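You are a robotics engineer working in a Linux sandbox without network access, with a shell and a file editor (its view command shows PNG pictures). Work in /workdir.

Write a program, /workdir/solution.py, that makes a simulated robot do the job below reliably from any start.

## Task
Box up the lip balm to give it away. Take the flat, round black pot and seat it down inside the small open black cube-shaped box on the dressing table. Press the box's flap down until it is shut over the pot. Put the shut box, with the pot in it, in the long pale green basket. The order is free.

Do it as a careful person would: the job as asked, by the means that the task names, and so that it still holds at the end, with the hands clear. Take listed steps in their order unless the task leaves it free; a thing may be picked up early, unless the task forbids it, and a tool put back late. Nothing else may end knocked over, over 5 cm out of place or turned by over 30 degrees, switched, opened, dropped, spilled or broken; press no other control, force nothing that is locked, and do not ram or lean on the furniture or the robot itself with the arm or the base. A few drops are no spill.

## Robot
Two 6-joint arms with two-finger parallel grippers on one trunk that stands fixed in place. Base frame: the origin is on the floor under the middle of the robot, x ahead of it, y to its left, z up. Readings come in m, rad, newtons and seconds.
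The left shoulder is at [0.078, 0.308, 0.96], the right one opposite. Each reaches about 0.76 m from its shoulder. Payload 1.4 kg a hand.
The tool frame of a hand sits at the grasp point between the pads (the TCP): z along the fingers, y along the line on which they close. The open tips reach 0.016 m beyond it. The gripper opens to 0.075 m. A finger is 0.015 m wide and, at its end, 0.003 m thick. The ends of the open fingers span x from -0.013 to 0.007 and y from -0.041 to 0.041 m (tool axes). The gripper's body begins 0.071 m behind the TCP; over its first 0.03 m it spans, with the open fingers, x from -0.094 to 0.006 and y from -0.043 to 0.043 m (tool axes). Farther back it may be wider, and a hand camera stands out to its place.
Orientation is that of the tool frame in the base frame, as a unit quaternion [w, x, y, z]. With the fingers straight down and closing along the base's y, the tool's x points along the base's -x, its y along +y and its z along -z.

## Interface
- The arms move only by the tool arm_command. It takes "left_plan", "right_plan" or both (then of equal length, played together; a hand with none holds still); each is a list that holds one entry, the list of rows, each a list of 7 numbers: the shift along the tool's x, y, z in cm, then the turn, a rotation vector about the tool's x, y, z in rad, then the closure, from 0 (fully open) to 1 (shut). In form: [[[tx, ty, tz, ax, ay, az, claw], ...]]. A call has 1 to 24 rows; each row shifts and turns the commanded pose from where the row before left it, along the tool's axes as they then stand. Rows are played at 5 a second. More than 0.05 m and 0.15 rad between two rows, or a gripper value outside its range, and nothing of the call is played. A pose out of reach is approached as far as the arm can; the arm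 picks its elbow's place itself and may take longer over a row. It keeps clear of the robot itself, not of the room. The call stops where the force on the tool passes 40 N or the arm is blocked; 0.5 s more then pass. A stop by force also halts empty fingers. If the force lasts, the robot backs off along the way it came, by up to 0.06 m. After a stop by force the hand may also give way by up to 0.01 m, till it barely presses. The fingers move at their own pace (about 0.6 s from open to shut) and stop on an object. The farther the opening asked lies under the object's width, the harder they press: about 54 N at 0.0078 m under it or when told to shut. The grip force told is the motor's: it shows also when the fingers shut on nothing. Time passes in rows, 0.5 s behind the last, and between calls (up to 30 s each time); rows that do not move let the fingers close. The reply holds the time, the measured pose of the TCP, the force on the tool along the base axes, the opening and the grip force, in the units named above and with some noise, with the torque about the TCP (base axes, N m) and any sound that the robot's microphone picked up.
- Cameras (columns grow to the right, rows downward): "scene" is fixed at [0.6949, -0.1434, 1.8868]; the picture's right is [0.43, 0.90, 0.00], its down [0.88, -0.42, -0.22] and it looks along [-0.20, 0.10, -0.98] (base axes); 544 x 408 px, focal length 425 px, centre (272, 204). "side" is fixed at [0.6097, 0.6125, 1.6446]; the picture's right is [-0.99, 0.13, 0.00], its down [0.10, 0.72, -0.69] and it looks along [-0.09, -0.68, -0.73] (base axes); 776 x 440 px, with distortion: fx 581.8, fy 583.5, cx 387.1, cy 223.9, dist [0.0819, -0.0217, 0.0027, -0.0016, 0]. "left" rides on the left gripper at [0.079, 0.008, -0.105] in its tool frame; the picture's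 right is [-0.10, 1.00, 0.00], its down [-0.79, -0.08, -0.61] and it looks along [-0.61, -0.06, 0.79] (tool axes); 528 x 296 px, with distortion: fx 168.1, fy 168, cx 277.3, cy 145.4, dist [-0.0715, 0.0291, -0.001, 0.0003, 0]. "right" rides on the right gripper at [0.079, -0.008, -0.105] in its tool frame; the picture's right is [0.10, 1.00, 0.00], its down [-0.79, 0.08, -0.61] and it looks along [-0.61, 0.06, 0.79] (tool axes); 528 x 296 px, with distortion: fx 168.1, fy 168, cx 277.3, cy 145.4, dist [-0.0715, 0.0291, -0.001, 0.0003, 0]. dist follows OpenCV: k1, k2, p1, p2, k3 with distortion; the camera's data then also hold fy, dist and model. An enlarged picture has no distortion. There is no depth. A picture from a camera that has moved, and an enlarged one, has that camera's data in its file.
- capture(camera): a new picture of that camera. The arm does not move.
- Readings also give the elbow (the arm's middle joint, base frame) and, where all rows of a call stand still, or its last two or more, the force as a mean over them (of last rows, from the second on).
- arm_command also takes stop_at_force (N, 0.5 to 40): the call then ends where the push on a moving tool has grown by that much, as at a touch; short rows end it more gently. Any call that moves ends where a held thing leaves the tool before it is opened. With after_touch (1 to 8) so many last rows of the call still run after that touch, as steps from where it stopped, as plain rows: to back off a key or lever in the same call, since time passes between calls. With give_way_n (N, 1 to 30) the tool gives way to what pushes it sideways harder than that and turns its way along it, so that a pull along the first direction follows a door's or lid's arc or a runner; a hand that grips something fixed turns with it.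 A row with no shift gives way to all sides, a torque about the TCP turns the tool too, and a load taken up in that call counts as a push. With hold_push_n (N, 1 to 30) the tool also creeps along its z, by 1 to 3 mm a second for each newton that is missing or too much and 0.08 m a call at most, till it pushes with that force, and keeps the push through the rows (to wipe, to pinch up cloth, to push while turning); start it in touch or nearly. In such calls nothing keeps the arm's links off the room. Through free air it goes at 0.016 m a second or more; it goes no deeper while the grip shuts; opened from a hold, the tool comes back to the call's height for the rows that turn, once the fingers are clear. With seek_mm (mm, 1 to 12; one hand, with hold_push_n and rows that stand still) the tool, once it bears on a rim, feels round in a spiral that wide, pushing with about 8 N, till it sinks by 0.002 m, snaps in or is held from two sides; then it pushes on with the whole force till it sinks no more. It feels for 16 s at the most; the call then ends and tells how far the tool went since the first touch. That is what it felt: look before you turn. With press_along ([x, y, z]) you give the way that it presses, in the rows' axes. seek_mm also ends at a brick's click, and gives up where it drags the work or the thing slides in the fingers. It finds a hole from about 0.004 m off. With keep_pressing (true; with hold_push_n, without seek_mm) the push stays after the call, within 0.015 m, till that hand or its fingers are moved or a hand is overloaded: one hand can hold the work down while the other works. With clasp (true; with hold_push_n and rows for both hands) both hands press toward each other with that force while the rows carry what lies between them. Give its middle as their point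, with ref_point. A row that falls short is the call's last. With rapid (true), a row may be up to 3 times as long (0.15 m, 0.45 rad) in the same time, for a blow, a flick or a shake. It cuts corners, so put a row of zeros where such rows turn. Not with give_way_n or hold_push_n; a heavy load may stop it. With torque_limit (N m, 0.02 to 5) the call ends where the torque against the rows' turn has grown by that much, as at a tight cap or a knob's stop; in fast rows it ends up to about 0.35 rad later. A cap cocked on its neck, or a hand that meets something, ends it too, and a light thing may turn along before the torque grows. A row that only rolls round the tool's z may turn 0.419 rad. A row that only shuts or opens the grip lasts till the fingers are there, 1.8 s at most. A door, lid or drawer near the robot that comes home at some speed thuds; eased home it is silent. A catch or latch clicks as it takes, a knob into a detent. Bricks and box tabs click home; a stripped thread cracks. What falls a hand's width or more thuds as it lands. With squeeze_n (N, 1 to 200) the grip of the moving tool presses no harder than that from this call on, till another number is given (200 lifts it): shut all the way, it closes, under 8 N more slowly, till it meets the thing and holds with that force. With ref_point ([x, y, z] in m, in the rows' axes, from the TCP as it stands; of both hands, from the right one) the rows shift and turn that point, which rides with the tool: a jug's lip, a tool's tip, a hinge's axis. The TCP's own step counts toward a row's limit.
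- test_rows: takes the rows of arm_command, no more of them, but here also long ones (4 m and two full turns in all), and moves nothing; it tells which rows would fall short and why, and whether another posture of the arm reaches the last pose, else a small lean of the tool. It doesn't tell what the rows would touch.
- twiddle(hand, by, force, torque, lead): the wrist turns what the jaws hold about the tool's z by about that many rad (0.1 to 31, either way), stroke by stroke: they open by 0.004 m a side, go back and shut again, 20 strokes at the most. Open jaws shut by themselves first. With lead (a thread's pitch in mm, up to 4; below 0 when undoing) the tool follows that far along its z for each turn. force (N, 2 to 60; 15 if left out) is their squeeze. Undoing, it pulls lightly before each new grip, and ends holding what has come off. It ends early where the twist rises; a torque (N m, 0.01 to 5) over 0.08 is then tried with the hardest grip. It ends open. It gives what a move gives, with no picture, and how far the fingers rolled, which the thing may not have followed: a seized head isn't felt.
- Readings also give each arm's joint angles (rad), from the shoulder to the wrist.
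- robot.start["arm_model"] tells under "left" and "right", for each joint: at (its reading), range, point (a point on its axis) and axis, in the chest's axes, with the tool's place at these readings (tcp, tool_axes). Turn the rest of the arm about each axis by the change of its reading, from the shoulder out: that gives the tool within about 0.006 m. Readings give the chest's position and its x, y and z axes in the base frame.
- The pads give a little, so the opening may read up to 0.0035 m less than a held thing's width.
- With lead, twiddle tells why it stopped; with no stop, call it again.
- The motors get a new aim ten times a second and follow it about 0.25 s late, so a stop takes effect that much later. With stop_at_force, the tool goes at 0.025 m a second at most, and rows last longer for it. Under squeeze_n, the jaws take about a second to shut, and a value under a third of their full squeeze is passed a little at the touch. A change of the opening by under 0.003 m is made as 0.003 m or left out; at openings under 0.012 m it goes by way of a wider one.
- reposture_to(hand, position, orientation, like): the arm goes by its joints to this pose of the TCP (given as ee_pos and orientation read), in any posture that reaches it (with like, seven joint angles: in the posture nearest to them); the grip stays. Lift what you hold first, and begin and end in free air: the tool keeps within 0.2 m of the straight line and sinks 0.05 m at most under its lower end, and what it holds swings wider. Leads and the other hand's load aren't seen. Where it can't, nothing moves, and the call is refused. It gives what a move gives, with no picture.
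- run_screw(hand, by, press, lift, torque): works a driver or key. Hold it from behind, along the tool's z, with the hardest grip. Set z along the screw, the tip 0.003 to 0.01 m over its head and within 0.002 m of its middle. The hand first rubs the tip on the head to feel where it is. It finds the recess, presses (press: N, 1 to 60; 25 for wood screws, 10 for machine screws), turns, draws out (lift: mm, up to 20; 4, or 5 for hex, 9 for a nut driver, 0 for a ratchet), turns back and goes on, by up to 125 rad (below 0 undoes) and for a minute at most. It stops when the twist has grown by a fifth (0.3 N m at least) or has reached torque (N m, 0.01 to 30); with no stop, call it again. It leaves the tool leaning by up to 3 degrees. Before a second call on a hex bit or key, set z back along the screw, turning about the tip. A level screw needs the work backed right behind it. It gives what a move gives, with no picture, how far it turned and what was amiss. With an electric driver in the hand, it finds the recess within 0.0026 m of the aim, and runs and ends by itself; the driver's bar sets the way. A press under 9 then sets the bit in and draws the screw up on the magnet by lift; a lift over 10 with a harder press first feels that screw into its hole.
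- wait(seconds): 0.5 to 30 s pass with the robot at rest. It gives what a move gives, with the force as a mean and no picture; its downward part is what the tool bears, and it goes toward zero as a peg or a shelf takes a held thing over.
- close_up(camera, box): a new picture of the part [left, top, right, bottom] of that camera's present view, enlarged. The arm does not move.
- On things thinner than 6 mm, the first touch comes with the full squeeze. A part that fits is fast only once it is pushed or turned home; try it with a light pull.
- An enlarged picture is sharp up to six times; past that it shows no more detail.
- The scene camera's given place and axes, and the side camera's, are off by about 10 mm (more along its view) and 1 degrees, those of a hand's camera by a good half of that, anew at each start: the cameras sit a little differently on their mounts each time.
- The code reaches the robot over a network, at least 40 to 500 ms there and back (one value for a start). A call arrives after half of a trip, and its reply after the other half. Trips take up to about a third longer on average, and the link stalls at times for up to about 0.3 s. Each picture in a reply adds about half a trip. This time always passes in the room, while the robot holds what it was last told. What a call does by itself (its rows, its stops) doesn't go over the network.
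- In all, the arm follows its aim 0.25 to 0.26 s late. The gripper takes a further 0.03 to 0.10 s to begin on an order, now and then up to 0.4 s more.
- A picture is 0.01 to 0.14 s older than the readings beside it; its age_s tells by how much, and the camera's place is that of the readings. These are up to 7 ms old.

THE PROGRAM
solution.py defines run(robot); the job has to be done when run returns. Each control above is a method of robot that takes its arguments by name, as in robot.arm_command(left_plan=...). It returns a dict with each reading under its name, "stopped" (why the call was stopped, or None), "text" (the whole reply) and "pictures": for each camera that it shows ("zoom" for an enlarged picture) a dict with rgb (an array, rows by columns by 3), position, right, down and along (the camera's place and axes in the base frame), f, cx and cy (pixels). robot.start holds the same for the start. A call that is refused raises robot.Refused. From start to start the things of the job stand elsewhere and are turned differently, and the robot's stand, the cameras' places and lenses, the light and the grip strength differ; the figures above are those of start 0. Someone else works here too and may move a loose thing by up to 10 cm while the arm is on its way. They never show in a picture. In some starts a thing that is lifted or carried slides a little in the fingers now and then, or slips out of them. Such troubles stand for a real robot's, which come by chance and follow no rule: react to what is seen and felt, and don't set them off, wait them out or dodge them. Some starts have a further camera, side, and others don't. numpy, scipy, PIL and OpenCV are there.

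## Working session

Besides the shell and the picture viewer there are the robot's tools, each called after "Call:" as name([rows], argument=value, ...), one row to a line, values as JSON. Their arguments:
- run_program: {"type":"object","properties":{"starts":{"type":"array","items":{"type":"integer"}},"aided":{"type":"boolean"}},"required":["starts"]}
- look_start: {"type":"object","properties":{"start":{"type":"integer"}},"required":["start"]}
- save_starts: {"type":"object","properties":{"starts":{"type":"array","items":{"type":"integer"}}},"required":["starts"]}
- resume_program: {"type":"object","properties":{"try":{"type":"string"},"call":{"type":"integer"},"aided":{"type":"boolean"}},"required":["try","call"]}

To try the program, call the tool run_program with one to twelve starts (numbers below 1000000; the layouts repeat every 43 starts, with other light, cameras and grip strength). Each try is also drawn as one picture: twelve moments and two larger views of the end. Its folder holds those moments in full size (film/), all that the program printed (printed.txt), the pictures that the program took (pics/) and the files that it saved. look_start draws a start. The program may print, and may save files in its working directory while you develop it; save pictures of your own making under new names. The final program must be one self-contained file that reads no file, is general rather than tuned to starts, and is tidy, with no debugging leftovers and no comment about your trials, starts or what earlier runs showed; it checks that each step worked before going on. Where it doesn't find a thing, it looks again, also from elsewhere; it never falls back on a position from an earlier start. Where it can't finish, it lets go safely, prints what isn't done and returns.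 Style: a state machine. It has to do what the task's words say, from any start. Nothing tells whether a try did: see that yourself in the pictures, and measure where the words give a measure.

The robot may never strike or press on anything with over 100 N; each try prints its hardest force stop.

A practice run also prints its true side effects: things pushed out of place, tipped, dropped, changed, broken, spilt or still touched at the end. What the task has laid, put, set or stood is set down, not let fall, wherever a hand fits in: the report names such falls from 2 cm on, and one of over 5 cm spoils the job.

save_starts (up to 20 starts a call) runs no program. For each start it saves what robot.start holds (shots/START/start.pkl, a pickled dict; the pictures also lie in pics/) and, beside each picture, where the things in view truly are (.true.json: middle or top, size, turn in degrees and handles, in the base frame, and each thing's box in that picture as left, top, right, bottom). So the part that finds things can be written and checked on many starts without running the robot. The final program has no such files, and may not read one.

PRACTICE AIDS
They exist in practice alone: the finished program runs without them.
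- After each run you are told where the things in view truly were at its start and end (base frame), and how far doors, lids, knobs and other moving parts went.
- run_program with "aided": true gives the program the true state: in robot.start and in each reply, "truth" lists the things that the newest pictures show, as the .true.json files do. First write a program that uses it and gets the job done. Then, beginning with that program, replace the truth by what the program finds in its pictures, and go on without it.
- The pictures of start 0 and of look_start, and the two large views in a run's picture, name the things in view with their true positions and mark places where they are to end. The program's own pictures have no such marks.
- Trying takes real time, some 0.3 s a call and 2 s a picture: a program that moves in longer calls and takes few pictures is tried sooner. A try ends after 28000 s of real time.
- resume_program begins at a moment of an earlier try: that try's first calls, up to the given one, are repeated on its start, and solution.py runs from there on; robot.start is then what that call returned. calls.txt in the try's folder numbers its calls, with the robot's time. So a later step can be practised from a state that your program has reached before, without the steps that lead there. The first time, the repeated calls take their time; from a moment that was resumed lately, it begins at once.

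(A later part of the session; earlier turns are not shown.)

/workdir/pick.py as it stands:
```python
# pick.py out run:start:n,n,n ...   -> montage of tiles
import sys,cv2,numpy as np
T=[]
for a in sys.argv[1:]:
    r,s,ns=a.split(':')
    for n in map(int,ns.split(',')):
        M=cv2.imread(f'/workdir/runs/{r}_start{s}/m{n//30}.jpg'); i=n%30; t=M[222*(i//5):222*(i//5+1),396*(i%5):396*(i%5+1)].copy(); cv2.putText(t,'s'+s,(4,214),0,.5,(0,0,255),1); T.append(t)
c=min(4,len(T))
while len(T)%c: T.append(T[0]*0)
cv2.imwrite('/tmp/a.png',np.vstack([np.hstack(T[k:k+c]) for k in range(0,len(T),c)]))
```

View /tmp/a.png

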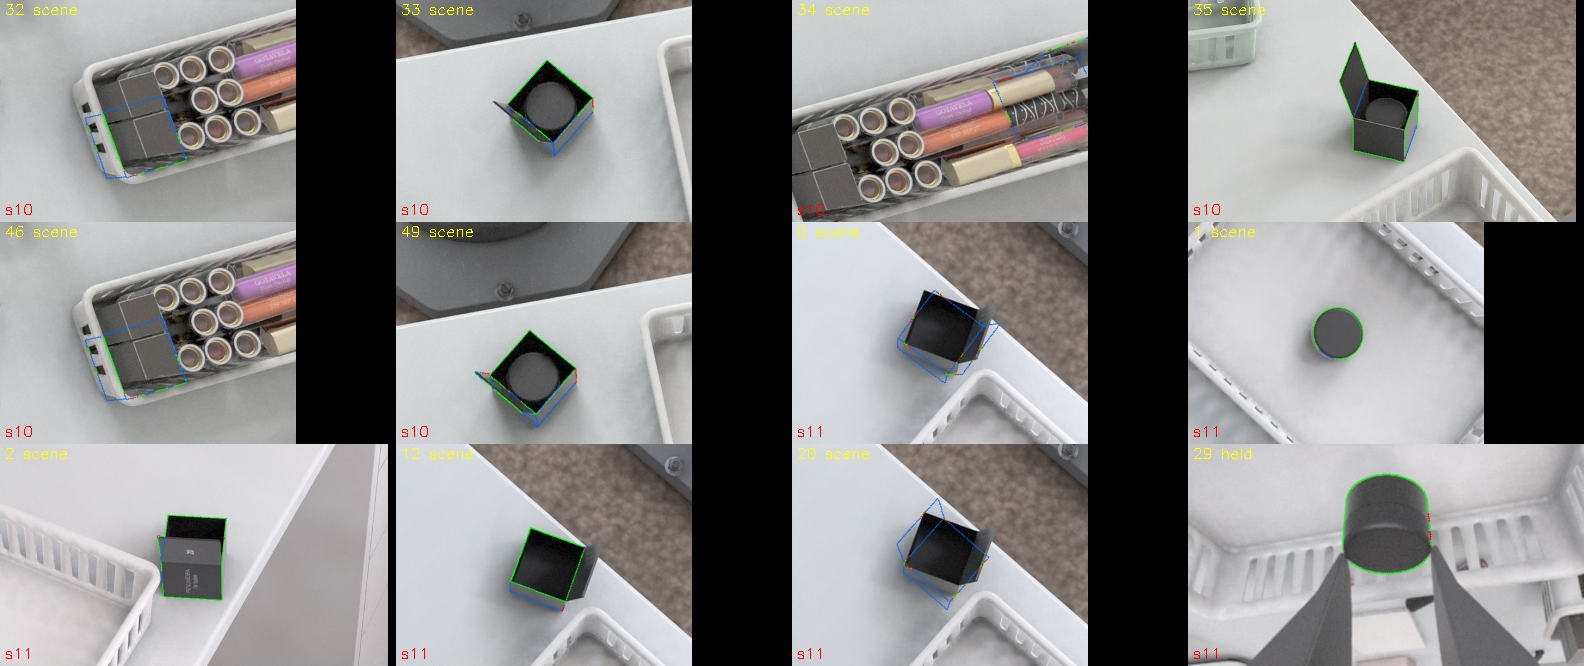

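```bash
cd /workdir && grep -H "slid\|Slipped\|missed" runs/01[4-7]_start*/out.txt | cut -c1-150 | sed 's/runs\///; s/\/out.txt://; s/  */ /g' | awk '{print}' | cut -c1-130 | head -120
```

```text
014_start0 slid [ 1.9 0.3 0.1 0.3 -1.4 0.1] tip [-0.8 -0.3 20. ] pitch 54 w 41.8 pot=([0.63, 0.15, 0.764], -90.0, 0) box=([0.71
014_start0 slid [-1.8 0.4 2.1 0.1 -0.4 -0. ] tip [ 1.7 -0.4 16.1] pitch 40 w 35.7 pot=([0.619, 0.154, 0.819], -93.0, 3) box=([0.
014_start0 slid [-1.2 0.4 0.4 0.1 1.3 -0. ] tip [ 2.5 -0.8 15.8] pitch 41 w 35.7 pot=([0.57, -0.048, 0.852], -103.0, 2) box=([0
014_start0 slid [ 5.3 -0.3 -0. -0.3 -5.9 -0.8] tip [-3.9 0. 16.5] pitch 18 w 42.0 pot=([0.572, -0.054, 0.783], -103.0, 6) box=([
014_start0 slid [ 0.5 0.1 -0.3 0.2 -1.6 0.2] tip [-3.9 -0. 16.9] pitch 17 w 42.0 pot=([0.594, -0.462, 0.829], -111.0, 2) box=([
014_start4 slid [-0.6 0. 5.1 0.3 1.3 -0.1] tip [-1. 0.4 11.1] pitch 36 w 36.1 pot=([0.626, 0.251, 0.818], -89.0, 3) box=([0.
014_start4 slid [-0. 0.2 -0. -0.1 -0.1 -0. ] tip [-1. 0.1 11.1] pitch 36 w 36.1 pot=([0.563, 0.004, 0.854], -116.0, 5) box=([0
014_start4 slid [-0. 0.3 0.5 1.8 0. 0. ] tip [ 0.2 1.3 27. ] pitch 39 w 42.6 pot=([0.556, 0.004, 0.788], -116.0, 1) box=([0
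014_start4 slid [ 0. -0.4 -0.2 -1.1 0. -0. ] tip [ 0.1 1.2 27.2] pitch 40 w 42.9 pot=([0.665, -0.089, 0.832], -149.0, 2) box=([
015_start0 slid [ 0.8 0.3 -2.2 0.2 -1.6 0.2] tip [-0.8 -0.2 21.6] pitch 53 w 41.5 pot=([0.63, 0.15, 0.764], -90.0, 0) box=([0.71
015_start0 slid [-0.8 -0.2 4.6 -0.7 -0.7 0. ] tip [ 0.6 -0. 12.6] pitch 40 w 36.0 pot=([0.627, 0.152, 0.816], -91.0, 3) box=([0.
015_start0 slid [-1.2 0.7 0.1 0.7 -0.6 -0. ] tip [ 1.9 -0.5 12.5] pitch 39 w 36.0 pot=([0.57, -0.049, 0.852], -100.0, 2) box=([0
015_start0 slid [ 1.5 0. 4.2 0.4 -0.8 -0.2] tip [-1.9 0. 12. ] pitch 25 w 42.6 pot=([0.567, -0.055, 0.789], -100.0, 1) box=([
015_start0 slid [ 3. 0.3 -4. 0.3 -5.4 0.7] tip [-3.3 -0.1 16.3] pitch 19 w 41.8 pot=([0.608, -0.441, 0.824], -108.0, 8) box=([
015_start1 slid [ -1.1 -2.7 2.1 1.3 5.2 -18.8] tip [-2.7 3. 23.4] pitch 65 w 40.9 pot=([0.68, 0.15, 0.764], -90.0, 0) box=
015_start2 slid [-5.5 -0.2 -1.4 0.3 -0.5 -1.1] tip [ 4.9 0.3 20.5] pitch 56 w 40.6 pot=([0.58, 0.2, 0.764], -90.0, 0) box=([0.671
015_start2 slid [ 0.4 -0.1 3.3 0.7 0.4 0. ] tip [-1.8 0.4 13.4] pitch 41 w 35.8 pot=([0.578, 0.2, 0.819], -90.0, 3) box=([0.51
015_start2 slid [ 1.9 -0.2 -0.5 -1. -0.3 0. ] tip [-3.7 0.4 13.9] pitch 40 w 35.8 pot=([0.516, -0.003, 0.853], -144.0, 3) box=([
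015_start2 slid [ 0.6 -0. -0.2 -0.4 0.1 0. ] tip [-4.3 0.3 14.1] pitch 40 w 35.8 pot=([0.514, -0.007, 0.859], -143.0, 5) box=([
015_start2 slid [ 0.1 0.1 -0. -0.1 0.1 0. ] tip [-4.4 0.2 14. ] pitch 40 w 35.8 pot=([0.515, -0.008, 0.859], -143.0, 5) box=([
015_start2 slid [-2.9 0.4 0.5 0.5 -0.8 0. ] tip [-1.3 0. 13.6] pitch 40 w 35.8 pot=([0.517, -0.008, 0.861], -143.0, 5) box=([
015_start2 slid [ 3.1 -0.6 -0.6 -0.5 0.4 0. ] tip [-4.5 0.5 14.2] pitch 40 w 35.8 pot=([0.518, -0.009, 0.857], -143.0, 4) box=([
015_start2 slid [-3.3 0.2 0.7 1.4 -0. 0. ] tip [-1.1 0.7 13.5] pitch 40 w 35.8 pot=([0.519, -0.009, 0.859], -143.0, 6) box=([
015_start2 slid [ 3.4 -0.2 -0.7 -1. 0.2 0. ] tip [-4.6 0.7 14.1] pitch 40 w 35.8 pot=([0.519, -0.013, 0.857], -145.0, 4) box=([
015_start2 slid [ 0.1 0.1 -0.1 -0.2 0.1 -0. ] tip [-4.7 0.5 14.2] pitch 40 w 35.8 pot=([0.522, -0.01, 0.86], -144.0, 6) box=([0.
015_start2 slid [-0.9 0.3 1.3 -0.2 1. 0. ] tip [-1.4 0.4 14.6] pitch 46 w 35.8 pot=([0.573, 0.196, 0.82], -91.0, 3) box=([0.5
015_start2 slid [ 2.5 -0.2 -0.5 0.5 -0.8 0. ] tip [-3.6 0.7 15.2] pitch 45 w 35.8 pot=([0.523, -0.009, 0.851], -143.0, 4) box=([
015_start3 slid [ 8.9 0.7 -1. 0.2 -3.3 -0.5] tip [-8.6 -0.6 19.8] pitch 36 w 39.6 pot=([0.63, 0.2, 0.764], -90.0, 0) box=([0.591
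015_start3 slid [-3.9 0.8 1.4 0.4 0.8 -0. ] tip [ 3.8 -0.5 16.5] pitch 36 w 35.8 pot=([0.629, 0.203, 0.819], -89.0, 3) box=([0.
015_start3 slid [-0.3 0.2 -0. 0. -0.1 -0. ] tip [ 4.1 -0.7 16.5] pitch 36 w 35.8 pot=([0.554, -0.039, 0.856], -114.0, 4) box=([
015_start3 slid [ 0.3 -0.2 -0.1 -0.3 0.3 -0. ] tip [ 3.7 -0.6 16.6] pitch 37 w 35.8 pot=([0.557, -0.045, 0.851], -115.0, 5) box=([
015_start3 slid [-0.1 0.3 -0. 1. 0. -0. ] tip [ 3.8 -0.6 16.7] pitch 37 w 35.8 pot=([0.559, -0.046, 0.849], -114.0, 5) box=([
015_start5 slid [-0.3 -1. 1.5 -0.7 -0.3 1.2] tip [-20.6 -2.7 29.3] pitch 49 w 0.5 pot=([0.63, 0.2, 0.764], -90.0, 0) box=([0.6
015_start6 slid [-4.6 -0. -0.3 0.4 1.6 -1.4] tip [ 3.3 0.2 20.9] pitch 53 w 40.9 pot=([0.68, 0.25, 0.764], -90.0, 0) box=([0.59
015_start7 slid [ 0. 1.3 2.6 2. -0.6 -0.8] tip [-20.9 -1.6 25.8] pitch 33 w 0.7 pot=([0.63, 0.25, 0.764], -90.0, 0) box=([0.
015_start7 slid [-4.2 0.6 -0.6 0.4 1.9 0. ] tip [ 3.2 -0.4 17.2] pitch 37 w 35.9 pot=([0.628, 0.249, 0.818], -90.0, 3) box=([0.
015_start7 slid [ 0.1 -0. -0.3 -0.5 -2.2 0. ] tip [ 3.8 -0.5 17.4] pitch 35 w 35.9 pot=([0.565, 0.016, 0.86], -125.0, 5) box=([0.
015_start8 slid [-0.5 1.2 -0.5 -0. 0.1 1.1] tip [-20.7 -3.5 33.6] pitch 45 w 0.6 pot=([0.63, 0.25, 0.764], -90.0, 0) box=([0.
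016_start1 slid [ 10.3 -1.9 8.8 -1.4 -16.3 -13.6] tip [-4.2 -0.5 20.9] pitch 44 w 42.2 pot=([0.68, 0.15, 0.764], -90.0, 0) box=
016_start1 slid [-2.1 0.4 0.8 -0.1 0.5 0. ] tip [ 0.5 -0. 15.6] pitch 45 w 35.9 pot=([0.679, 0.152, 0.816], -91.0, 3) box=([0.
016_start1 slid [ 0.4 0.1 -0.2 0.5 -0.2 0. ] tip [ 0.2 -0. 15.8] pitch 45 w 35.9 pot=([0.597, -0.056, 0.879], -111.0, 5) box=([
016_start1 slid [ 3. -0.3 0.3 0.1 -1.2 -1.3] tip [-1.6 0.4 27.6] pitch 39 w 42.7 pot=([0.593, -0.058, 0.785], -111.0, 1) box=([
016_start1 slid [ 0.5 0. 0.3 0. -1.7 0.1] tip [-1.2 0.3 27.3] pitch 37 w 42.7 pot=([0.603, -0.417, 0.841], -164.0, 5) box=([
016_start2 slid [-1.9 -0.1 -0.9 0.3 0.1 0.4] tip [ 2. 0.1 20.3] pitch 55 w 41.9 pot=([0.58, 0.2, 0.764], -90.0, 0) box=([0.672
016_start2 slid [-2.4 0.3 1.2 -0.8 0.4 0. ] tip [ 0.5 -0.2 14.3] pitch 50 w 35.8 pot=([0.578, 0.201, 0.82], -90.0, 3) box=([0.5
016_start2 slid [-0.5 0.2 2. 0.2 0.5 0. ] tip [-1.5 0.2 13.7] pitch 50 w 35.8 pot=([0.582, 0.199, 0.82], -90.0, 3) box=([0.5
016_start2 slid [-1.5 0.2 1. -0.1 0.3 0. ] tip [-1.2 0.2 13.9] pitch 50 w 35.8 pot=([0.583, 0.2, 0.819], -90.0, 3) box=([0.51
016_start2 slid [-1.7 0.3 1.6 -0.3 0. 0. ] tip [ 0.6 -0.1 14.6] pitch 50 w 35.8 pot=([0.586, 0.202, 0.819], -90.0, 3) box=([0.
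016_start2 slid [-2.5 0.4 0.8 -0.1 0.4 0. ] tip [ 2. -0.4 16.8] pitch 51 w 35.8 pot=([0.588, 0.199, 0.82], -90.0, 3) box=([0.5
016_start2 slid [-0.9 0.1 2.2 0. -0.1 0. ] tip [-0.3 0.1 13.5] pitch 50 w 35.8 pot=([0.592, 0.201, 0.82], -90.0, 3) box=([0.5
016_start2 slid [-3.3 0.3 0.6 -1.2 -0. 0. ] tip [ 2.8 -0.6 15.9] pitch 50 w 35.8 pot=([0.594, 0.2, 0.818], -90.0, 3) box=([0.51
016_start2 slid [-1.2 0.2 2.9 -0.3 -0.1 -0. ] tip [-0.1 0.1 13.6] pitch 50 w 35.8 pot=([0.597, 0.202, 0.818], -90.0, 3) box=([0.
016_start2 slid [-2.6 0.4 2.1 0.1 -0. 0. ] tip [ 1.6 -0.3 15.5] pitch 50 w 35.8 pot=([0.601, 0.199, 0.82], -90.0, 3) box=([0.5
016_start2 slid [-1.9 0.3 1.3 -0.2 0.2 -0. ] tip [-0.2 0.1 14.7] pitch 51 w 35.8 pot=([0.602, 0.2, 0.819], -91.0, 3) box=([0.51
016_start3 slid [ 2.2 0.2 -0.6 0. -0.3 -0.3] tip [-2.7 -0.1 17.9] pitch 39 w 42.2 pot=([0.63, 0.2, 0.764], -90.0, 0) box=([0.592
016_start3 slid [-4.2 0.6 -0.1 0.4 0.6 -0. ] tip [ 4.2 -0.6 17.1] pitch 36 w 35.8 pot=([0.627, 0.202, 0.818], -90.0, 3) box=([0.
016_start3 slid [-0.8 0.3 0.3 0.4 0.7 -0. ] tip [ 4.8 -0.8 16.9] pitch 37 w 35.8 pot=([0.557, -0.038, 0.882], -115.0, 4) box=([
016_start3 slid [-0.4 3.7 1.9 2.8 0.7 0.4] tip [ 0.2 -3.1 15.8] pitch 27 w 42.5 pot=([0.553, -0.043, 0.788], -117.0, 1) box=([
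016_start3 slid [-0.1 0.1 -0. -0. 0.1 0.2] tip [ 0.2 -3.2 15.9] pitch 27 w 42.5 pot=([0.635, -0.361, 0.838], 177.0, 2) box=([0
016_start5 slid [-0.6 0. -0.1 -0. 0.2 0.7] tip [-20.6 -4.8 32.1] pitch 50 w 0.3 pot=([0.63, 0.2, 0.764], -90.0, 0) box=([0.6
016_start5 slid [ 3. 0.2 -1. 0.2 -1.3 0.6] tip [-2.9 -0. 17.6] pitch 38 w 41.9 pot=([0.63, 0.2, 0.764], -90.0, 0) box=([0.563
016_start5 slid [0. 0.3 1.2 0.9 0. 0. ] tip [-1.3 0.3 15. ] pitch 30 w 35.9 pot=([0.628, 0.202, 0.818], -89.0, 2) box=([0.555, -
016_start5 slid [-0.7 0.2 0.3 0.1 0.9 -0. ] tip [-0.8 0.2 14.6] pitch 31 w 35.9 pot=([0.555, -0.015, 0.884], -112.0, 5) box=([
016_start5 slid [ 0.3 3.2 3. 3.3 -0.2 -0. ] tip [-0.2 -0.4 23.6] pitch 27 w 42.9 pot=([0.552, -0.018, 0.79], -112.0, 1) box=([0
016_start5 slid [-0.1 0.5 -0.3 0.7 0.3 0.2] tip [-0.2 -0.6 24. ] pitch 26 w 42.9 pot=([0.575, -0.274, 0.833], 110.0, 5) box=([0
016_start6 slid [-1.8 -0.4 -0.2 -0.1 0. -0.1] tip [ 3.5 0.3 15.7] pitch 55 w 42.3 pot=([0.68, 0.25, 0.764], -90.0, 0) box=([0.59
016_start8 slid [-0.3 -0.1 0.1 -0.1 -0.2 0.7] tip [-20.7 -2.7 33.2] pitch 45 w 0.4 pot=([0.63, 0.25, 0.764], -90.0, 0) box=([0.
016_start8 slid [ 2.9 0.2 0.2 0.2 -1.3 0.3] tip [-1.9 -0. 18.1] pitch 39 w 42.0 pot=([0.63, 0.25, 0.764], -90.0, 0) box=([0.56
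016_start8 slid [-1. 0. 0.5 0.1 1.2 0. ] tip [-1.2 0.2 13.7] pitch 36 w 36.2 pot=([0.628, 0.252, 0.817], -89.0, 3) box=([0.
016_start8 slid [-0.4 0.1 0.1 0.2 0.5 0. ] tip [-0.9 0.2 13.6] pitch 36 w 36.2 pot=([0.561, -0.023, 0.882], -118.0, 6) box=([
016_start8 slid [-0.3 3. 3.1 3.4 0.7 1.3] tip [ 0. -1.9 14.9] pitch 27 w 42.5 pot=([0.55, -0.029, 0.787], -114.0, 1) box=([0
016_start8 slid [-0.3 0.3 -0.1 0.2 0.3 0.2] tip [ 0.2 -2.1 15. ] pitch 26 w 42.5 pot=([0.589, -0.349, 0.83], -178.0, 1) box=([0
017_start10 slid [-9.7 -3.8 7.4 -5.4 21.9 5.1] tip [ 4.5 1.7 15.5] pitch 15 w 42.1 pot=([0.58, 0.2, 0.764], -90.0, 0) box=([0.60
017_start10 slid [-1.1 0.1 0.9 -0. 0.8 0. ] tip [ 1.1 -0.1 16.5] pitch 41 w 35.6 pot=([0.578, 0.2, 0.818], -90.0, 3) box=([0.5
017_start10 slid [-0.9 0.3 0.3 0.4 0.6 -0. ] tip [ 1.9 -0.3 16.2] pitch 42 w 35.6 pot=([0.509, -0.007, 0.883], -123.0, 5) box=(
017_start11 !! Slipped in take: the left arm was stopped: stopped in row 6 (left hand): the held thing left the tool; the commande
017_start11 slid [-1.7 0.9 -8.5 2. 2. -0. ] tip [ 0.3 0.1 24.9] pitch 27 w 35.9 pot=([0.636, 0.222, 0.807], -76.0, 2) box=([0
017_start11 !! Slipped in seat_pot: the left arm was stopped: stopped in row 9 (left hand): the held thing left the tool; the comm
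017_start11 !! Slipped in take: the left arm was stopped: stopped in row 8 (left hand): the held thing left the tool; the commande
017_start12 slid [-0.6 0.1 1.5 0.5 0.5 -0. ] tip [ 0.9 -0.1 15.7] pitch 41 w 36.0 pot=([0.578, 0.199, 0.82], -90.0, 3) box=([0.
017_start12 slid [-0.9 0.3 0.3 0.2 0.8 -0. ] tip [ 1.6 -0.3 15.5] pitch 42 w 36.0 pot=([0.525, -0.11, 0.881], -121.0, 5) box=([
017_start12 slid [-0.5 1.8 1.7 2.8 0.9 0.8] tip [ 0.2 -1.4 23.4] pitch 27 w 42.8 pot=([0.521, -0.109, 0.789], -122.0, 1) box=(
017_start12 slid [ 0. 0.3 -0.1 0.2 -0.1 -0. ] tip [ 0.2 -1.5 23.5] pitch 27 w 42.8 pot=([0.628, -0.194, 0.835], -169.0, 1) box=(
017_start2 slid [-3.1 0.1 0.6 0.1 0. -1.2] tip [ 3.6 0.1 16. ] pitch 55 w 41.9 pot=([0.58, 0.2, 0.764], -90.0, 0) box=([0.671
017_start2 slid [-2.2 0.2 0.4 -0.3 0.2 0. ] tip [ 1.6 -0.3 15.6] pitch 50 w 35.8 pot=([0.579, 0.202, 0.82], -90.0, 3) box=([0.5
017_start2 slid [-0.3 0.1 0. 0.5 0.1 0. ] tip [ 1.9 -0.2 15.6] pitch 51 w 35.8 pot=([0.515, -0.001, 0.882], -132.0, 5) box=([
017_start2 slid [-0.4 0.7 0.6 0.6 0.6 0.7] tip [ 0.1 -0.9 24.1] pitch 19 w 42.6 pot=([0.512, -0.002, 0.789], -134.0, 1) box=([
017_start2 slid [-0. 0. -0. 0.8 -0. -0.1] tip [ 0.2 -0.5 24.1] pitch 19 w 42.6 pot=([0.542, -0.146, 0.831], -69.0, 2) box=([0
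017_start5 slid [-0.4 -0. -0. -0.4 -0.1 0.5] tip [-20.6 -5.1 32.6] pitch 50 w 0.3 pot=([0.63, 0.2, 0.764], -90.0, 0) box=([0.6
017_start5 slid [-1.5 -0. 1.4 0.1 1. -0. ] tip [ 0.5 0.2 14.7] pitch 56 w 36.4 pot=([0.628, 0.202, 0.818], -90.0, 2) box=([0.
017_start5 slid [-0.9 0.3 -0.1 0.3 0.5 -0. ] tip [ 1.3 -0. 14.9] pitch 56 w 36.4 pot=([0.562, -0.089, 0.881], -87.0, 5) box=([0
017_start5 slid [ 0.8 -0.2 0.6 0. -1.1 -0.3] tip [ 0.9 0.2 24.8] pitch 24 w 42.9 pot=([0.565, -0.097, 0.789], -89.0, 1) box=([0
017_start5 slid [ 0.5 0.1 -0.3 -0. -0.7 0.1] tip [ 0.7 0.2 25.1] pitch 23 w 42.9 pot=([0.572, -0.279, 0.838], 161.0, 3) box=([0
017_start6 slid [-2.1 -0.2 0.5 -0.1 0.5 -0.7] tip [ 2.6 0. 16.9] pitch 55 w 42.3 pot=([0.68, 0.25, 0.764], -90.0, 0) box=([0.58
017_start6 slid [-1.8 0. 2.6 0. 0.6 -0. ] tip [-0.8 -0. 12.8] pitch 55 w 36.3 pot=([0.675, 0.251, 0.816], -90.0, 2) box=([0.
017_start6 slid [ 0.4 -0.1 0.1 -0. -0. 0. ] tip [-1.2 0.1 12.7] pitch 55 w 36.3 pot=([0.597, -0.074, 0.885], -152.0, 5) box=([
017_start6 slid [-0.4 0.3 -0.4 2.3 0.1 -0.9] tip [ 0.1 2.5 34.6] pitch 38 w 42.3 pot=([0.591, -0.071, 0.79], -151.0, 1) box=([0
017_start6 slid [-0.6 0.3 -0.2 0.2 0.9 1.2] tip [ 0.2 2.2 34.8] pitch 38 w 42.3 pot=([0.695, -0.191, 0.845], -150.0, 1) box=([
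017_start7 slid [ 0.2 0. 2.7 1.8 -0.7 -0.8] tip [-20.9 -1.5 24.3] pitch 38 w 0.7 pot=([0.63, 0.25, 0.764], -90.0, 0) box=([0.
017_start7 slid [ 1.5 -0.1 4.3 0.4 0.4 0. ] tip [-2.5 0.3 13. ] pitch 36 w 36.2 pot=([0.629, 0.249, 0.818], -90.0, 3) box=([0.
017_start7 slid [-0.1 0.1 -0. 0. 0.4 0. ] tip [-2.5 0.2 13. ] pitch 36 w 36.2 pot=([0.565, 0.016, 0.884], -125.0, 5) box=([0
017_start7 slid [-0.2 0.9 0.2 2.1 0.5 0.1] tip [-0. 0. 25.5] pitch 28 w 42.8 pot=([0.556, 0.014, 0.788], -125.0, 1) box=([0
017_start7 slid [-0. -0.2 -0.2 -1.1 -0.1 -0. ] tip [ 0.1 -0.3 25.7] pitch 29 w 42.8 pot=([0.605, -0.314, 0.838], 127.0, 4) box=([0
017_start7 !! Trouble in take: the fingers missed the box
017_start9 slid [ 1.6 -0. 0.3 0.1 -1.3 0.4] tip [-7.7 0.1 26.6] pitch 59 w 42.2 pot=([0.63, 0.2, 0.764], -90.0, 0) box=([0.667
017_start9 slid [-0.5 -0.1 1.6 -0.1 0.5 -0. ] tip [-2. 0.6 12.5] pitch 30 w 36.0 pot=([0.627, 0.203, 0.818], -89.0, 2) box=([0.
017_start9 slid [-1.1 0.5 -1.7 0.6 0. -0. ] tip [-1. 0.2 14.2] pitch 30 w 36.0 pot=([0.553, -0.006, 0.881], -110.0, 6) box=([
017_start9 slid [-0.7 1.8 0.1 3.4 1.1 0.6] tip [-0. -0.9 24.5] pitch 26 w 42.6 pot=([0.551, -0.008, 0.788], -111.0, 1) box=([
017_start9 !! Slipped in deliver: the right arm was stopped: stopped in row 9 (right hand): the held thing left the tool; the comm
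017_start9 slid [ 2.6 -0.2 1.1 -0.3 -2. -0.8] tip [ 0.1 -0.2 27.7] pitch 28 w 42.6 pot=([0.592, -0.116, 0.786], -112.0, 1) box=([
017_start9 slid [ 0.4 0.2 -0.1 0.2 -0.9 0.2] tip [ 0.1 -0.3 27.8] pitch 28 w 42.6 pot=([0.596, -0.288, 0.834], -113.0, 2) box=([
```

```bash
cd /workdir && cat ds.py t_id2.py; cat runs/017_start11/calls.txt | cut -c1-150 | sed -n 28,60p
```

```text
# dataset of logged views
import pickle,glob,cv2,numpy as np
def load(S,pat):
    for d in sorted(glob.glob(f'/workdir/runs/{pat}')):
        try: L=pickle.load(open(d+'/log.pkl','rb'))
        except Exception: continue
        for e in L:
            if 'jpg' in e:
                e['run']=d.split('/')[-1]
                e['view']=lambda e=e:S.View(dict(rgb=cv2.imdecode(e['jpg'],1),f=e['f'],cx=e['c'][0],cy=e['c'][1]),e['pose'])
                yield e
import sys,solution as S,ds,types,numpy as np
np.set_printoptions(precision=2,suppress=True,linewidth=200)
R={}; seen=set()
for e in ds.load(S,sys.argv[1]):
    if e['tag']!='scene': continue
    v=e['view'](); h,w=v.tone.shape; spot=v.on_level([[w/2,h/2]],S.TABLE+.025)[0]-[0,0,.025]; T=e['truth']
    if 'lip balm box' not in T: continue
    d={k:np.linalg.norm(spot[:2]-T[k]['centre'][:2]) for k in('lip balm box','lip balm pot') if k in T}
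    shut=T['lip balm box flap']['now']<5; inb=T['lip balm box']['centre'][2]>.772
    kind=('basket' if inb else 'shut' if shut else 'box') if d['lip balm box']<.06 else 'pot' if d.get('lip balm pot',1)<.06 else 'other'
    key=(e['run'],kind,tuple(np.round(spot[:2]/.02)),d.get('lip balm pot',1)<.06)
    if key in seen or (len(sys.argv)>2 and kind not in sys.argv[2]): continue
    seen.add(key)
    j=types.SimpleNamespace(last_box=None,shut=shut,table=types.SimpleNamespace(floor_at=lambda p:.75,basket=types.SimpleNamespace(holds=lambda p:kind=='basket')))
    s=S.Job.identify(j,v,spot,0); got=s.thing.name+('0' if s.thing.angle==0 and s.thing.name=='box' else '')
    ye=abs(np.degrees(S.wrap(S.yaw_of(s.thing.pose)-np.radians(T['lip balm box']['yaw']+90),np.pi/2 if shut else 2*np.pi))) if s.share and kind in('box','shut','basket') else 0
    R.setdefault(kind,[]).append((s.share,ye))
    if kind=='basket' or (kind!='other' and got!={'box':'box','shut':'box0','pot':'pot'}[kind]) or ye>8 or (kind=='other' and s.share>.55): print(e['run'],e['n'],kind,got,'%.2f yaw %.0f'%(s.share,ye))
for k in R: a=np.array(R[k]); print(k,len(a),np.sort(a[:,0])[[0,len(a)//2,-1]])
28 54.1 s arm_command
29 54.5 s close_up
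30 57.6 s arm_command
31 58.0 s close_up
32 60.6 s arm_command
33 63.9 s arm_command
34 64.3 s close_up
35 67.5 s arm_command
36 70.4 s arm_command
37 73.3 s arm_command
38 76.8 s arm_command
39 78.9 s arm_command
40 81.8 s arm_command
41 87.5 s arm_command
42 88.8 s arm_command
43 89.2 s capture
44 90.5 s close_up
45 91.3 s close_up
46 92.2 s close_up
47 92.8 s close_up
48 93.8 s close_up
49 94.7 s close_up
50 95.7 s close_up
51 101.2 s arm_command
52 106.4 s arm_command
53 106.8 s close_up
54 110.1 s arm_command
55 110.5 s close_up
56 113.1 s arm_command
57 116.6 s arm_command
58 117.0 s close_up
59 121.0 s arm_command
60 124.5 s arm_command
```

View /workdir/runs/017_start11/film.png

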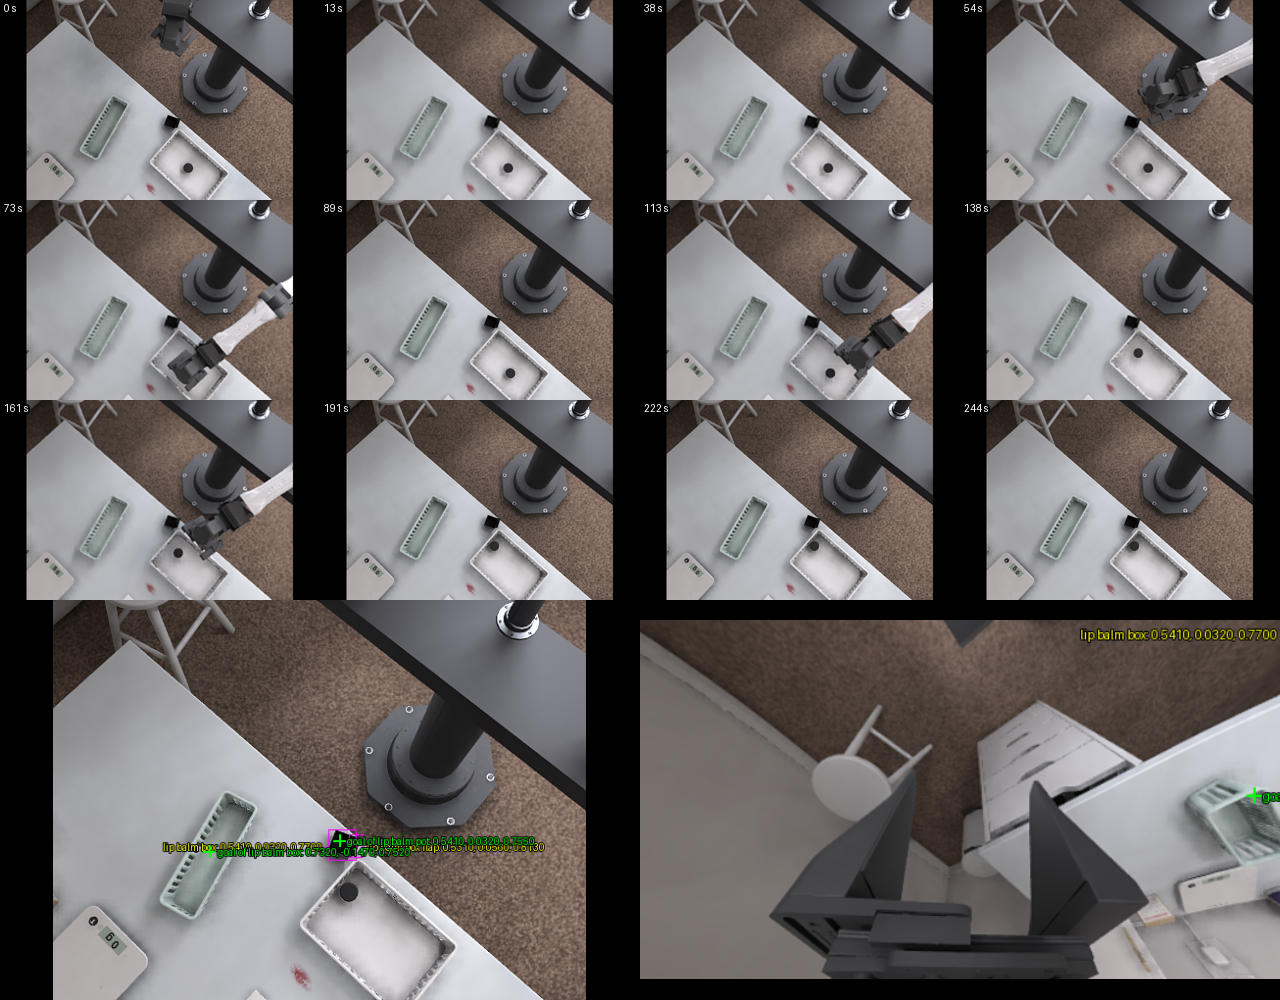

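```bash
cd /workdir && sed -n 90,130p runs/017_start11/out.txt | cut -c1-200; echo; awk '/^DELIVER/{f=1} f' runs/017_start7/out.txt | cut -c1-230; echo;  awk '/^DELIVER/{f=1} f' runs/017_start9/out.txt | cut -c1-230
```

```text
      miss [ 1.  -3.1 -3.2  0.3 -0.6  0. ] yaw -0
  take pot p25 sw0 tip [-1.4  0.4 16. ]
    #38 l pot 0.94 hits 169 fl 0 sd [0.3 0.2 0.2]
      miss [-1.5 -1.4  2.3 -0.  -0.2 -0. ] yaw 0
      settle True [-0.2 -1.4  1.5] calls 0
   says ['stopped in row 8 (left hand): the held thing left the tool; the commanded pose is now the measured one']
  !! Slipped in take: the left arm was stopped: stopped in row 8 (left hand): the held thing left the tool; the commanded pose is now the measured one
RECOVER t=179 real=190 
SURVEY t=179 real=190 
    #39 scene 0.11 0.12 0.11 0.09 0.07 0.13 hits 17 fl 0 sd [ 2.8  2.  19.6]
    #40 scene 0.18 0.15 0.20 0.18 0.21 0.90 hits 86 fl 0 sd [0.6 0.4 3.1]
  pot [606.6 114.8 752. ] box None packed False shut False | pot=([0.603, 0.105, 0.764], -101.0, 0) box=([0.541, 0.032, 0.77], 22.0, 0) flap=105.0
SEARCH t=191 real=210 
    filled 0.263
    filled 0.265
    filled 0.222
    #41 scene 0.84 0.97 0.79 0.40 0.71 0.13 hits 184 fl 105 sd [0.8 0.2 1.3]
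    #42 scene 0.39 0.37 0.24 0.29 0.40 0.22 hits 83 fl 2 sd [2.5 1.1 3.8]
    #43 scene 0.16 0.08 0.09 0.11 0.15 0.81 hits 140 fl 0 sd [0.7 1.  1.7]
    #44 scene 0.16 0.12 0.11 0.05 0.13 0.07 hits 41 fl 103 sd [1.9 1.5 3.3]
  pot [606.6 114.8 752. ] box (array([540.9,  40.7, 750. ]), 111, 106, array([96.8, 78.8, 40.2, 83.6])) packed False shut False | pot=([0.603, 0.105, 0.764], -101.0, 0) box=([0.541, 0.032, 0.77], 22.0
CHOOSE t=191 real=224 
  !! Trouble in choose: no hand can get at the pot
RECOVER t=191 real=224 
SURVEY t=191 real=224 
    #45 scene 0.09 0.08 0.13 0.10 0.07 0.14 hits 18 fl 0 sd [ 1.9  1.3 13.6]
    #46 scene 0.19 0.15 0.19 0.18 0.21 1.17 hits 153 fl 0 sd [0.5 0.3 2.4]
  pot [606.6 114.8 752. ] box None packed False shut False | pot=([0.603, 0.105, 0.764], -101.0, 0) box=([0.541, 0.032, 0.77], 22.0, 0) flap=105.0
SEARCH t=191 real=232 
    filled 0.264
    filled 0.265
    #47 scene 0.79 0.98 0.80 0.50 0.72 0.12 hits 186 fl 105 sd [0.9 0.2 1.3]
    #48 scene 0.40 0.37 0.23 0.30 0.41 0.20 hits 86 fl 2 sd [2.3 1.  3.3]
    #49 scene 0.14 0.09 0.09 0.10 0.15 0.81 hits 140 fl 0 sd [0.8 1.  1.7]
    #50 scene 0.15 0.13 0.12 0.06 0.12 0.06 hits 38 fl 102 sd [1.9 1.5 3.4]
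  pot [606.6 114.8 752. ] box (array([540.9,  40.7, 750. ]), 111, 106, array([97.9, 80.2, 50. , 79.2])) packed False shut False | pot=([0.603, 0.105, 0.764], -101.0, 0) box=([0.541, 0.032, 0.77], 22.0
CHOOSE t=191 real=247 
  !! Trouble in choose: no hand can get at the pot
RECOVER t=191 real=247 
SURVEY t=191 real=247 
    #51 scene 0.10 0.11 0.13 0.09 0.10 0.13 hits 17 fl 0 sd [ 1.9  1.1 13. ]

DELIVER t=185 real=212 right 1.3 w=0.0432
    #34 r basket 0.94 hits 111 fl 0 sd [0.5 0.9 0.7]
      miss [ 2.1  3.7 -0.9 -1.   1.  -0.9] yaw 20
    #35 r box 0.84 hits 115 fl 1 sd [0.5 0.7 0.7]
      miss [ 1.7  0.9 -1.3  2.  -0.3 -0.2] yaw -45
  take box p30 sw13 tip [-0.  0. 26.]
    #36 r box 0.75 hits 118 fl 0 sd [0.3 0.7 0.4]
      miss [ 1.4 -1.8  1.2  0.3  0.6  0.6] yaw -45
      settle False [-0.1  1.4 -0.4] calls 1
    #37 held 0.92 0.98 0.98 0.98 0.55 hits 131 fl -0 sd [0.2 0.4 0.3]
      slid [-0.2  0.9  0.2  2.1  0.5  0.1] tip [-0.   0.  25.5] pitch 28 w 42.8 pot=([0.556, 0.014, 0.788], -125.0, 1) box=([0.555, 0.016, 0.796], -135.0, 1) flap=0.0
    #38 r basket 0.88 hits 116 fl 0 sd [0.2 0.3 0.4]
      miss [-0.2 -0.4 -0.7  0.3 -0.1 -0.2] yaw 19
    #39 held 0.92 0.96 0.99 0.95 0.57 hits 133 fl -0 sd [0.2 0.5 0.2]
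      slid [-0.  -0.2 -0.2 -1.1 -0.1 -0. ] tip [ 0.1 -0.3 25.7] pitch 29 w 42.8 pot=([0.605, -0.314, 0.838], 127.0, 4) box=([0.606, -0.314, 0.845], 117.0, 4) flap=0.0
  set_down [ 590.2 -330.9  752. ] p29 sw-68 cost 1.0 tilt 0
  let_go at [ 589.6 -331.3  752.1] in box [-0.  -0.   0.1]
SURVEY t=236 real=295 
    #40 scene 0.17 0.23 0.22 0.08 0.31 0.08 hits 69 fl -0 sd [ 3.1  3.6 16.7]
    #41 scene 0.36 0.37 0.38 0.42 0.48 0.20 hits 106 fl -0 sd [0.9 2.4 6.6]
    #42 scene 0.37 0.36 0.09 0.38 0.38 0.06 hits 71 fl 1 sd [0.8 2.9 5.4]
  pot None box None packed True shut True | pot=([0.602, -0.315, 0.766], 118.0, 0) box=([0.603, -0.316, 0.773], 108.0, 0) flap=0.0
SEARCH t=244 real=308 
    #43 scene 0.10 0.08 0.06 0.08 0.11 0.12 hits 19 fl 0 sd [ 0.5 11.1 10.5]
    #44 scene 0.12 0.08 0.13 0.14 0.12 0.14 hits 22 fl 0 sd [0.7 6.8 6.4]
  pot None box None packed True shut True | pot=([0.602, -0.315, 0.766], 118.0, 0) box=([0.603, -0.316, 0.773], 108.0, 0) flap=0.0
    #45 scene 0.50 0.39 0.58 0.28 0.57 0.38 hits 82 fl 100 sd [0.9 2.3 1.2]
    #46 scene 0.49 0.43 0.56 0.29 0.57 0.31 hits 80 fl -1 sd [0.7 2.3 1.2]
  pot None box (array([ 588.6, -334.1,  750. ]), 19, 0, False) packed True shut True | pot=([0.602, -0.315, 0.766], 118.0, 0) box=([0.603, -0.316, 0.773], 108.0, 0) flap=0.0
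CHOOSE t=256 real=322 
DELIVER t=256 real=323 right 4.8 w=0.0432
    #47 r basket 0.49 hits 74 fl 0 sd [0.6 0.7 1. ]
    #48 r basket 0.31 hits 46 fl 0 sd [1.3 0.8 1.6]
    #49 r basket 0.52 hits 72 fl 0 sd [0.7 3.2 2.3]
      miss [-4.1  2.4  1.5  0.   0.1 -1.2] yaw 20
    #50 r box 0.43 hits 56 fl 3 sd [2.1 1.4 2.5]
      miss [24.5 -8.2 18.2 -1.2  1.1 -0. ] yaw -161
  take box p30 sw23 tip [ 0. -0. 32.]
    #51 r box 0.45 hits 103 fl -2 sd [0.8 0.3 0.4]
      miss [ 4.4  1.5  4.1  0.8 -1.4  0.2] yaw -161
      settle False [0.2 0.1 2.5] calls 1
  !! Trouble in take: the fingers missed the box
RECOVER t=304 real=361 
SURVEY t=304 real=361 
    #52 scene 0.14 0.12 0.06 0.08 0.35 0.11 hits 73 fl -0 sd [ 2.9  2.5 12.3]
    #53 scene 0.37 0.38 0.38 0.41 0.48 0.28 hits 105 fl -0 sd [0.7 1.7 4.5]
    #54 scene 0.47 0.10 0.16 0.08 0.35 0.17 hits 94 fl 106 sd [0.8 1.7 6.9]
  pot None box None packed True shut True | pot=([0.6, -0.296, 0.766], 110.0, 0) box=([0.602, -0.294, 0.773], 100.0, 0) flap=-0.0
SEARCH t=314 real=375 
    #55 scene 0.58 0.37 0.65 0.52 0.60 0.16 hits 114 fl 105 sd [0.8 2.3 2.3]
    #56 scene 0.09 0.06 0.11 0.12 0.09 0.14 hits 22 fl 0 sd [0.8 6.7 6.5]
  pot None box (array([ 606.9, -299.6,  752. ]), 9, 0, False) packed True shut True | pot=([0.6, -0.296, 0.766], 110.0, 0) box=([0.602, -0.294, 0.773], 100.0, 0) flap=-0.0
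FINISH t=314 real=379 
Done: the pot is in the shut box, and the box is in the green basket.

DELIVER t=200 real=244 right 1.2 w=0.0432
    #31 r basket 0.89 hits 112 fl 0 sd [0.4 0.4 0.4]
      miss [ 0.7  0.5  0.2 -0.3  0.1 -0.2] yaw 148
    #32 r box 1.25 hits 187 fl 2 sd [0.2 0.5 0.5]
      miss [-1.2  1.3 -0.5 -0.1  1.   0.8] yaw -31
  take box p30 sw28 tip [-0.  0. 26.]
    #33 r box 0.77 hits 121 fl -0 sd [0.3 0.6 0.4]
      miss [ 1.2 -2.6 -0.2  0.9 -0.2  0.1] yaw -31
      settle False [-0.7  1.4 -1.4] calls 1
    #34 held 1.03 0.86 0.96 0.31 0.99 hits 135 fl -1 sd [0.3 0.5 0.2]
      slid [-0.7  1.8  0.1  3.4  1.1  0.6] tip [-0.  -0.9 24.5] pitch 26 w 42.6 pot=([0.551, -0.008, 0.788], -111.0, 1) box=([0.55, -0.008, 0.795], -121.0, 1) flap=-0.0
   says ['stopped in row 9 (right hand): the held thing left the tool; the commanded pose is now the measured one']
  !! Slipped in deliver: the right arm was stopped: stopped in row 9 (right hand): the held thing left the tool; the commanded pose is now the measured one
RECOVER t=233 real=283 
SURVEY t=233 real=283 
    #35 scene 1.12 0.58 1.12 1.22 1.06 0.20 hits 186 fl 105 sd [0.3 0.3 1.6]
    #36 scene - - - - - - 
  pot None box (array([ 597.5, -112.6,  750. ]), 59, 0, False) packed True shut True | pot=([0.595, -0.115, 0.763], -112.0, 0) box=([0.595, -0.114, 0.77], -121.0, 0) flap=-0.0
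GET_BEARINGS t=241 real=295 
    #37 r box 1.15 hits 157 fl -0 sd [0.5 0.4 0.5]
      miss [ 3.3  4.3  1.5  1.9 -1.2 -0.7] yaw 59
    #38 l box 0.95 hits 139 fl -2 sd [0.4 1.1 0.5]
      miss [-15.6 -15.6  22.4  -5.    0.8   2.4] yaw 59
SURVEY t=271 real=321 
    #39 scene 1.13 0.58 1.13 1.23 1.06 0.20 hits 188 fl 105 sd [0.3 0.3 1.6]
  pot None box (array([ 597.5, -112.6,  750. ]), 59, 0, False) packed True shut True | pot=([0.595, -0.115, 0.763], -112.0, 0) box=([0.595, -0.114, 0.77], -121.0, 0) flap=-0.0
CHOOSE t=271 real=324 
DELIVER t=271 real=324 right 1.4 w=0.0432
    #40 r basket 0.88 hits 111 fl 0 sd [0.4 0.4 0.4]
      miss [ 0.6  2.5  1.3 -0.8  0.8 -0.7] yaw 148
    #41 r box 1.18 hits 181 fl 0 sd [0.4 0.3 0.4]
      miss [ 0.8  0.3 -1.1  0.7 -0.4  0.4] yaw 59
  take box p30 sw40 tip [ 0.  0. 26.]
    #42 r box 1.00 hits 198 fl -1 sd [0.4 0.1 0.2]
      miss [-2.8 -0.9 -0.1 -0.6  1.5 -0.2] yaw 59
      settle True [ 1.3 -0.1  2.4] calls 0
    #43 held 0.98 0.99 0.43 0.98 0.29 hits 133 fl 1 sd [0.4 0.2 0.3]
      slid [ 2.6 -0.2  1.1 -0.3 -2.  -0.8] tip [ 0.1 -0.2 27.7] pitch 28 w 42.6 pot=([0.592, -0.116, 0.786], -112.0, 1) box=([0.593, -0.117, 0.793], -121.0, 1) flap=-0.0
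    #44 r basket 0.92 hits 89 fl 0 sd [0.3 0.4 0.4]
      miss [-0.8 -0.2 -0.  -0.4  0.6 -0.3] yaw 148
    #45 held 0.79 0.77 0.79 0.26 0.44 hits 106 fl 1 sd [1.2 0.4 0.6]
      slid [ 0.4  0.2 -0.1  0.2 -0.9  0.2] tip [ 0.1 -0.3 27.8] pitch 28 w 42.6 pot=([0.596, -0.288, 0.834], -113.0, 2) box=([0.597, -0.288, 0.842], -122.0, 2) flap=-0.0
  set_down [ 603.4 -287.3  752. ] p28 sw57 cost 0.7 tilt 0
  let_go at [ 606.7 -289.2  754.1] in box [-0.  -0.   2.1]
SURVEY t=312 real=376 
    filled 0.081
    #46 scene 0.36 0.56 0.29 0.35 0.42 0.11 hits 99 fl 93 sd [2.2 1.2 9.1]
  pot None box None packed True shut True | pot=([0.603, -0.292, 0.766], -113.0, 0) box=([0.605, -0.292, 0.773], -122.0, 0) flap=-0.0
SEARCH t=320 real=383 
    #47 scene 0.42 0.36 0.25 0.12 0.47 0.10 hits 101 fl -1 sd [2.6 5.  3.7]
    #48 scene 0.53 0.24 0.45 0.45 0.59 0.13 hits 141 fl -1 sd [2.3 0.4 1.8]
    #49 scene 0.08 0.07 0.02 0.07 0.09 0.11 hits 21 fl 0 sd [4.8 2.3 7.2]
    #50 scene 0.25 0.17 0.21 0.23 0.52 0.20 hits 118 fl 2 sd [3.5 0.5 2.7]
  pot None box (array([ 619.7, -308.3,  752. ]), 58, 0, False) packed True shut True | pot=([0.603, -0.292, 0.766], -113.0, 0) box=([0.605, -0.292, 0.773], -122.0, 0) flap=-0.0
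FINISH t=320 real=390 
Done: the pot is in the shut box, and the box is in the green basket.
```

```bash
cd /workdir && python3 pick.py 017:7:40,42,43,45,47,50,52,54,55 017:9:46,47,48,50,35,34,33
```

```text
(no output)
```

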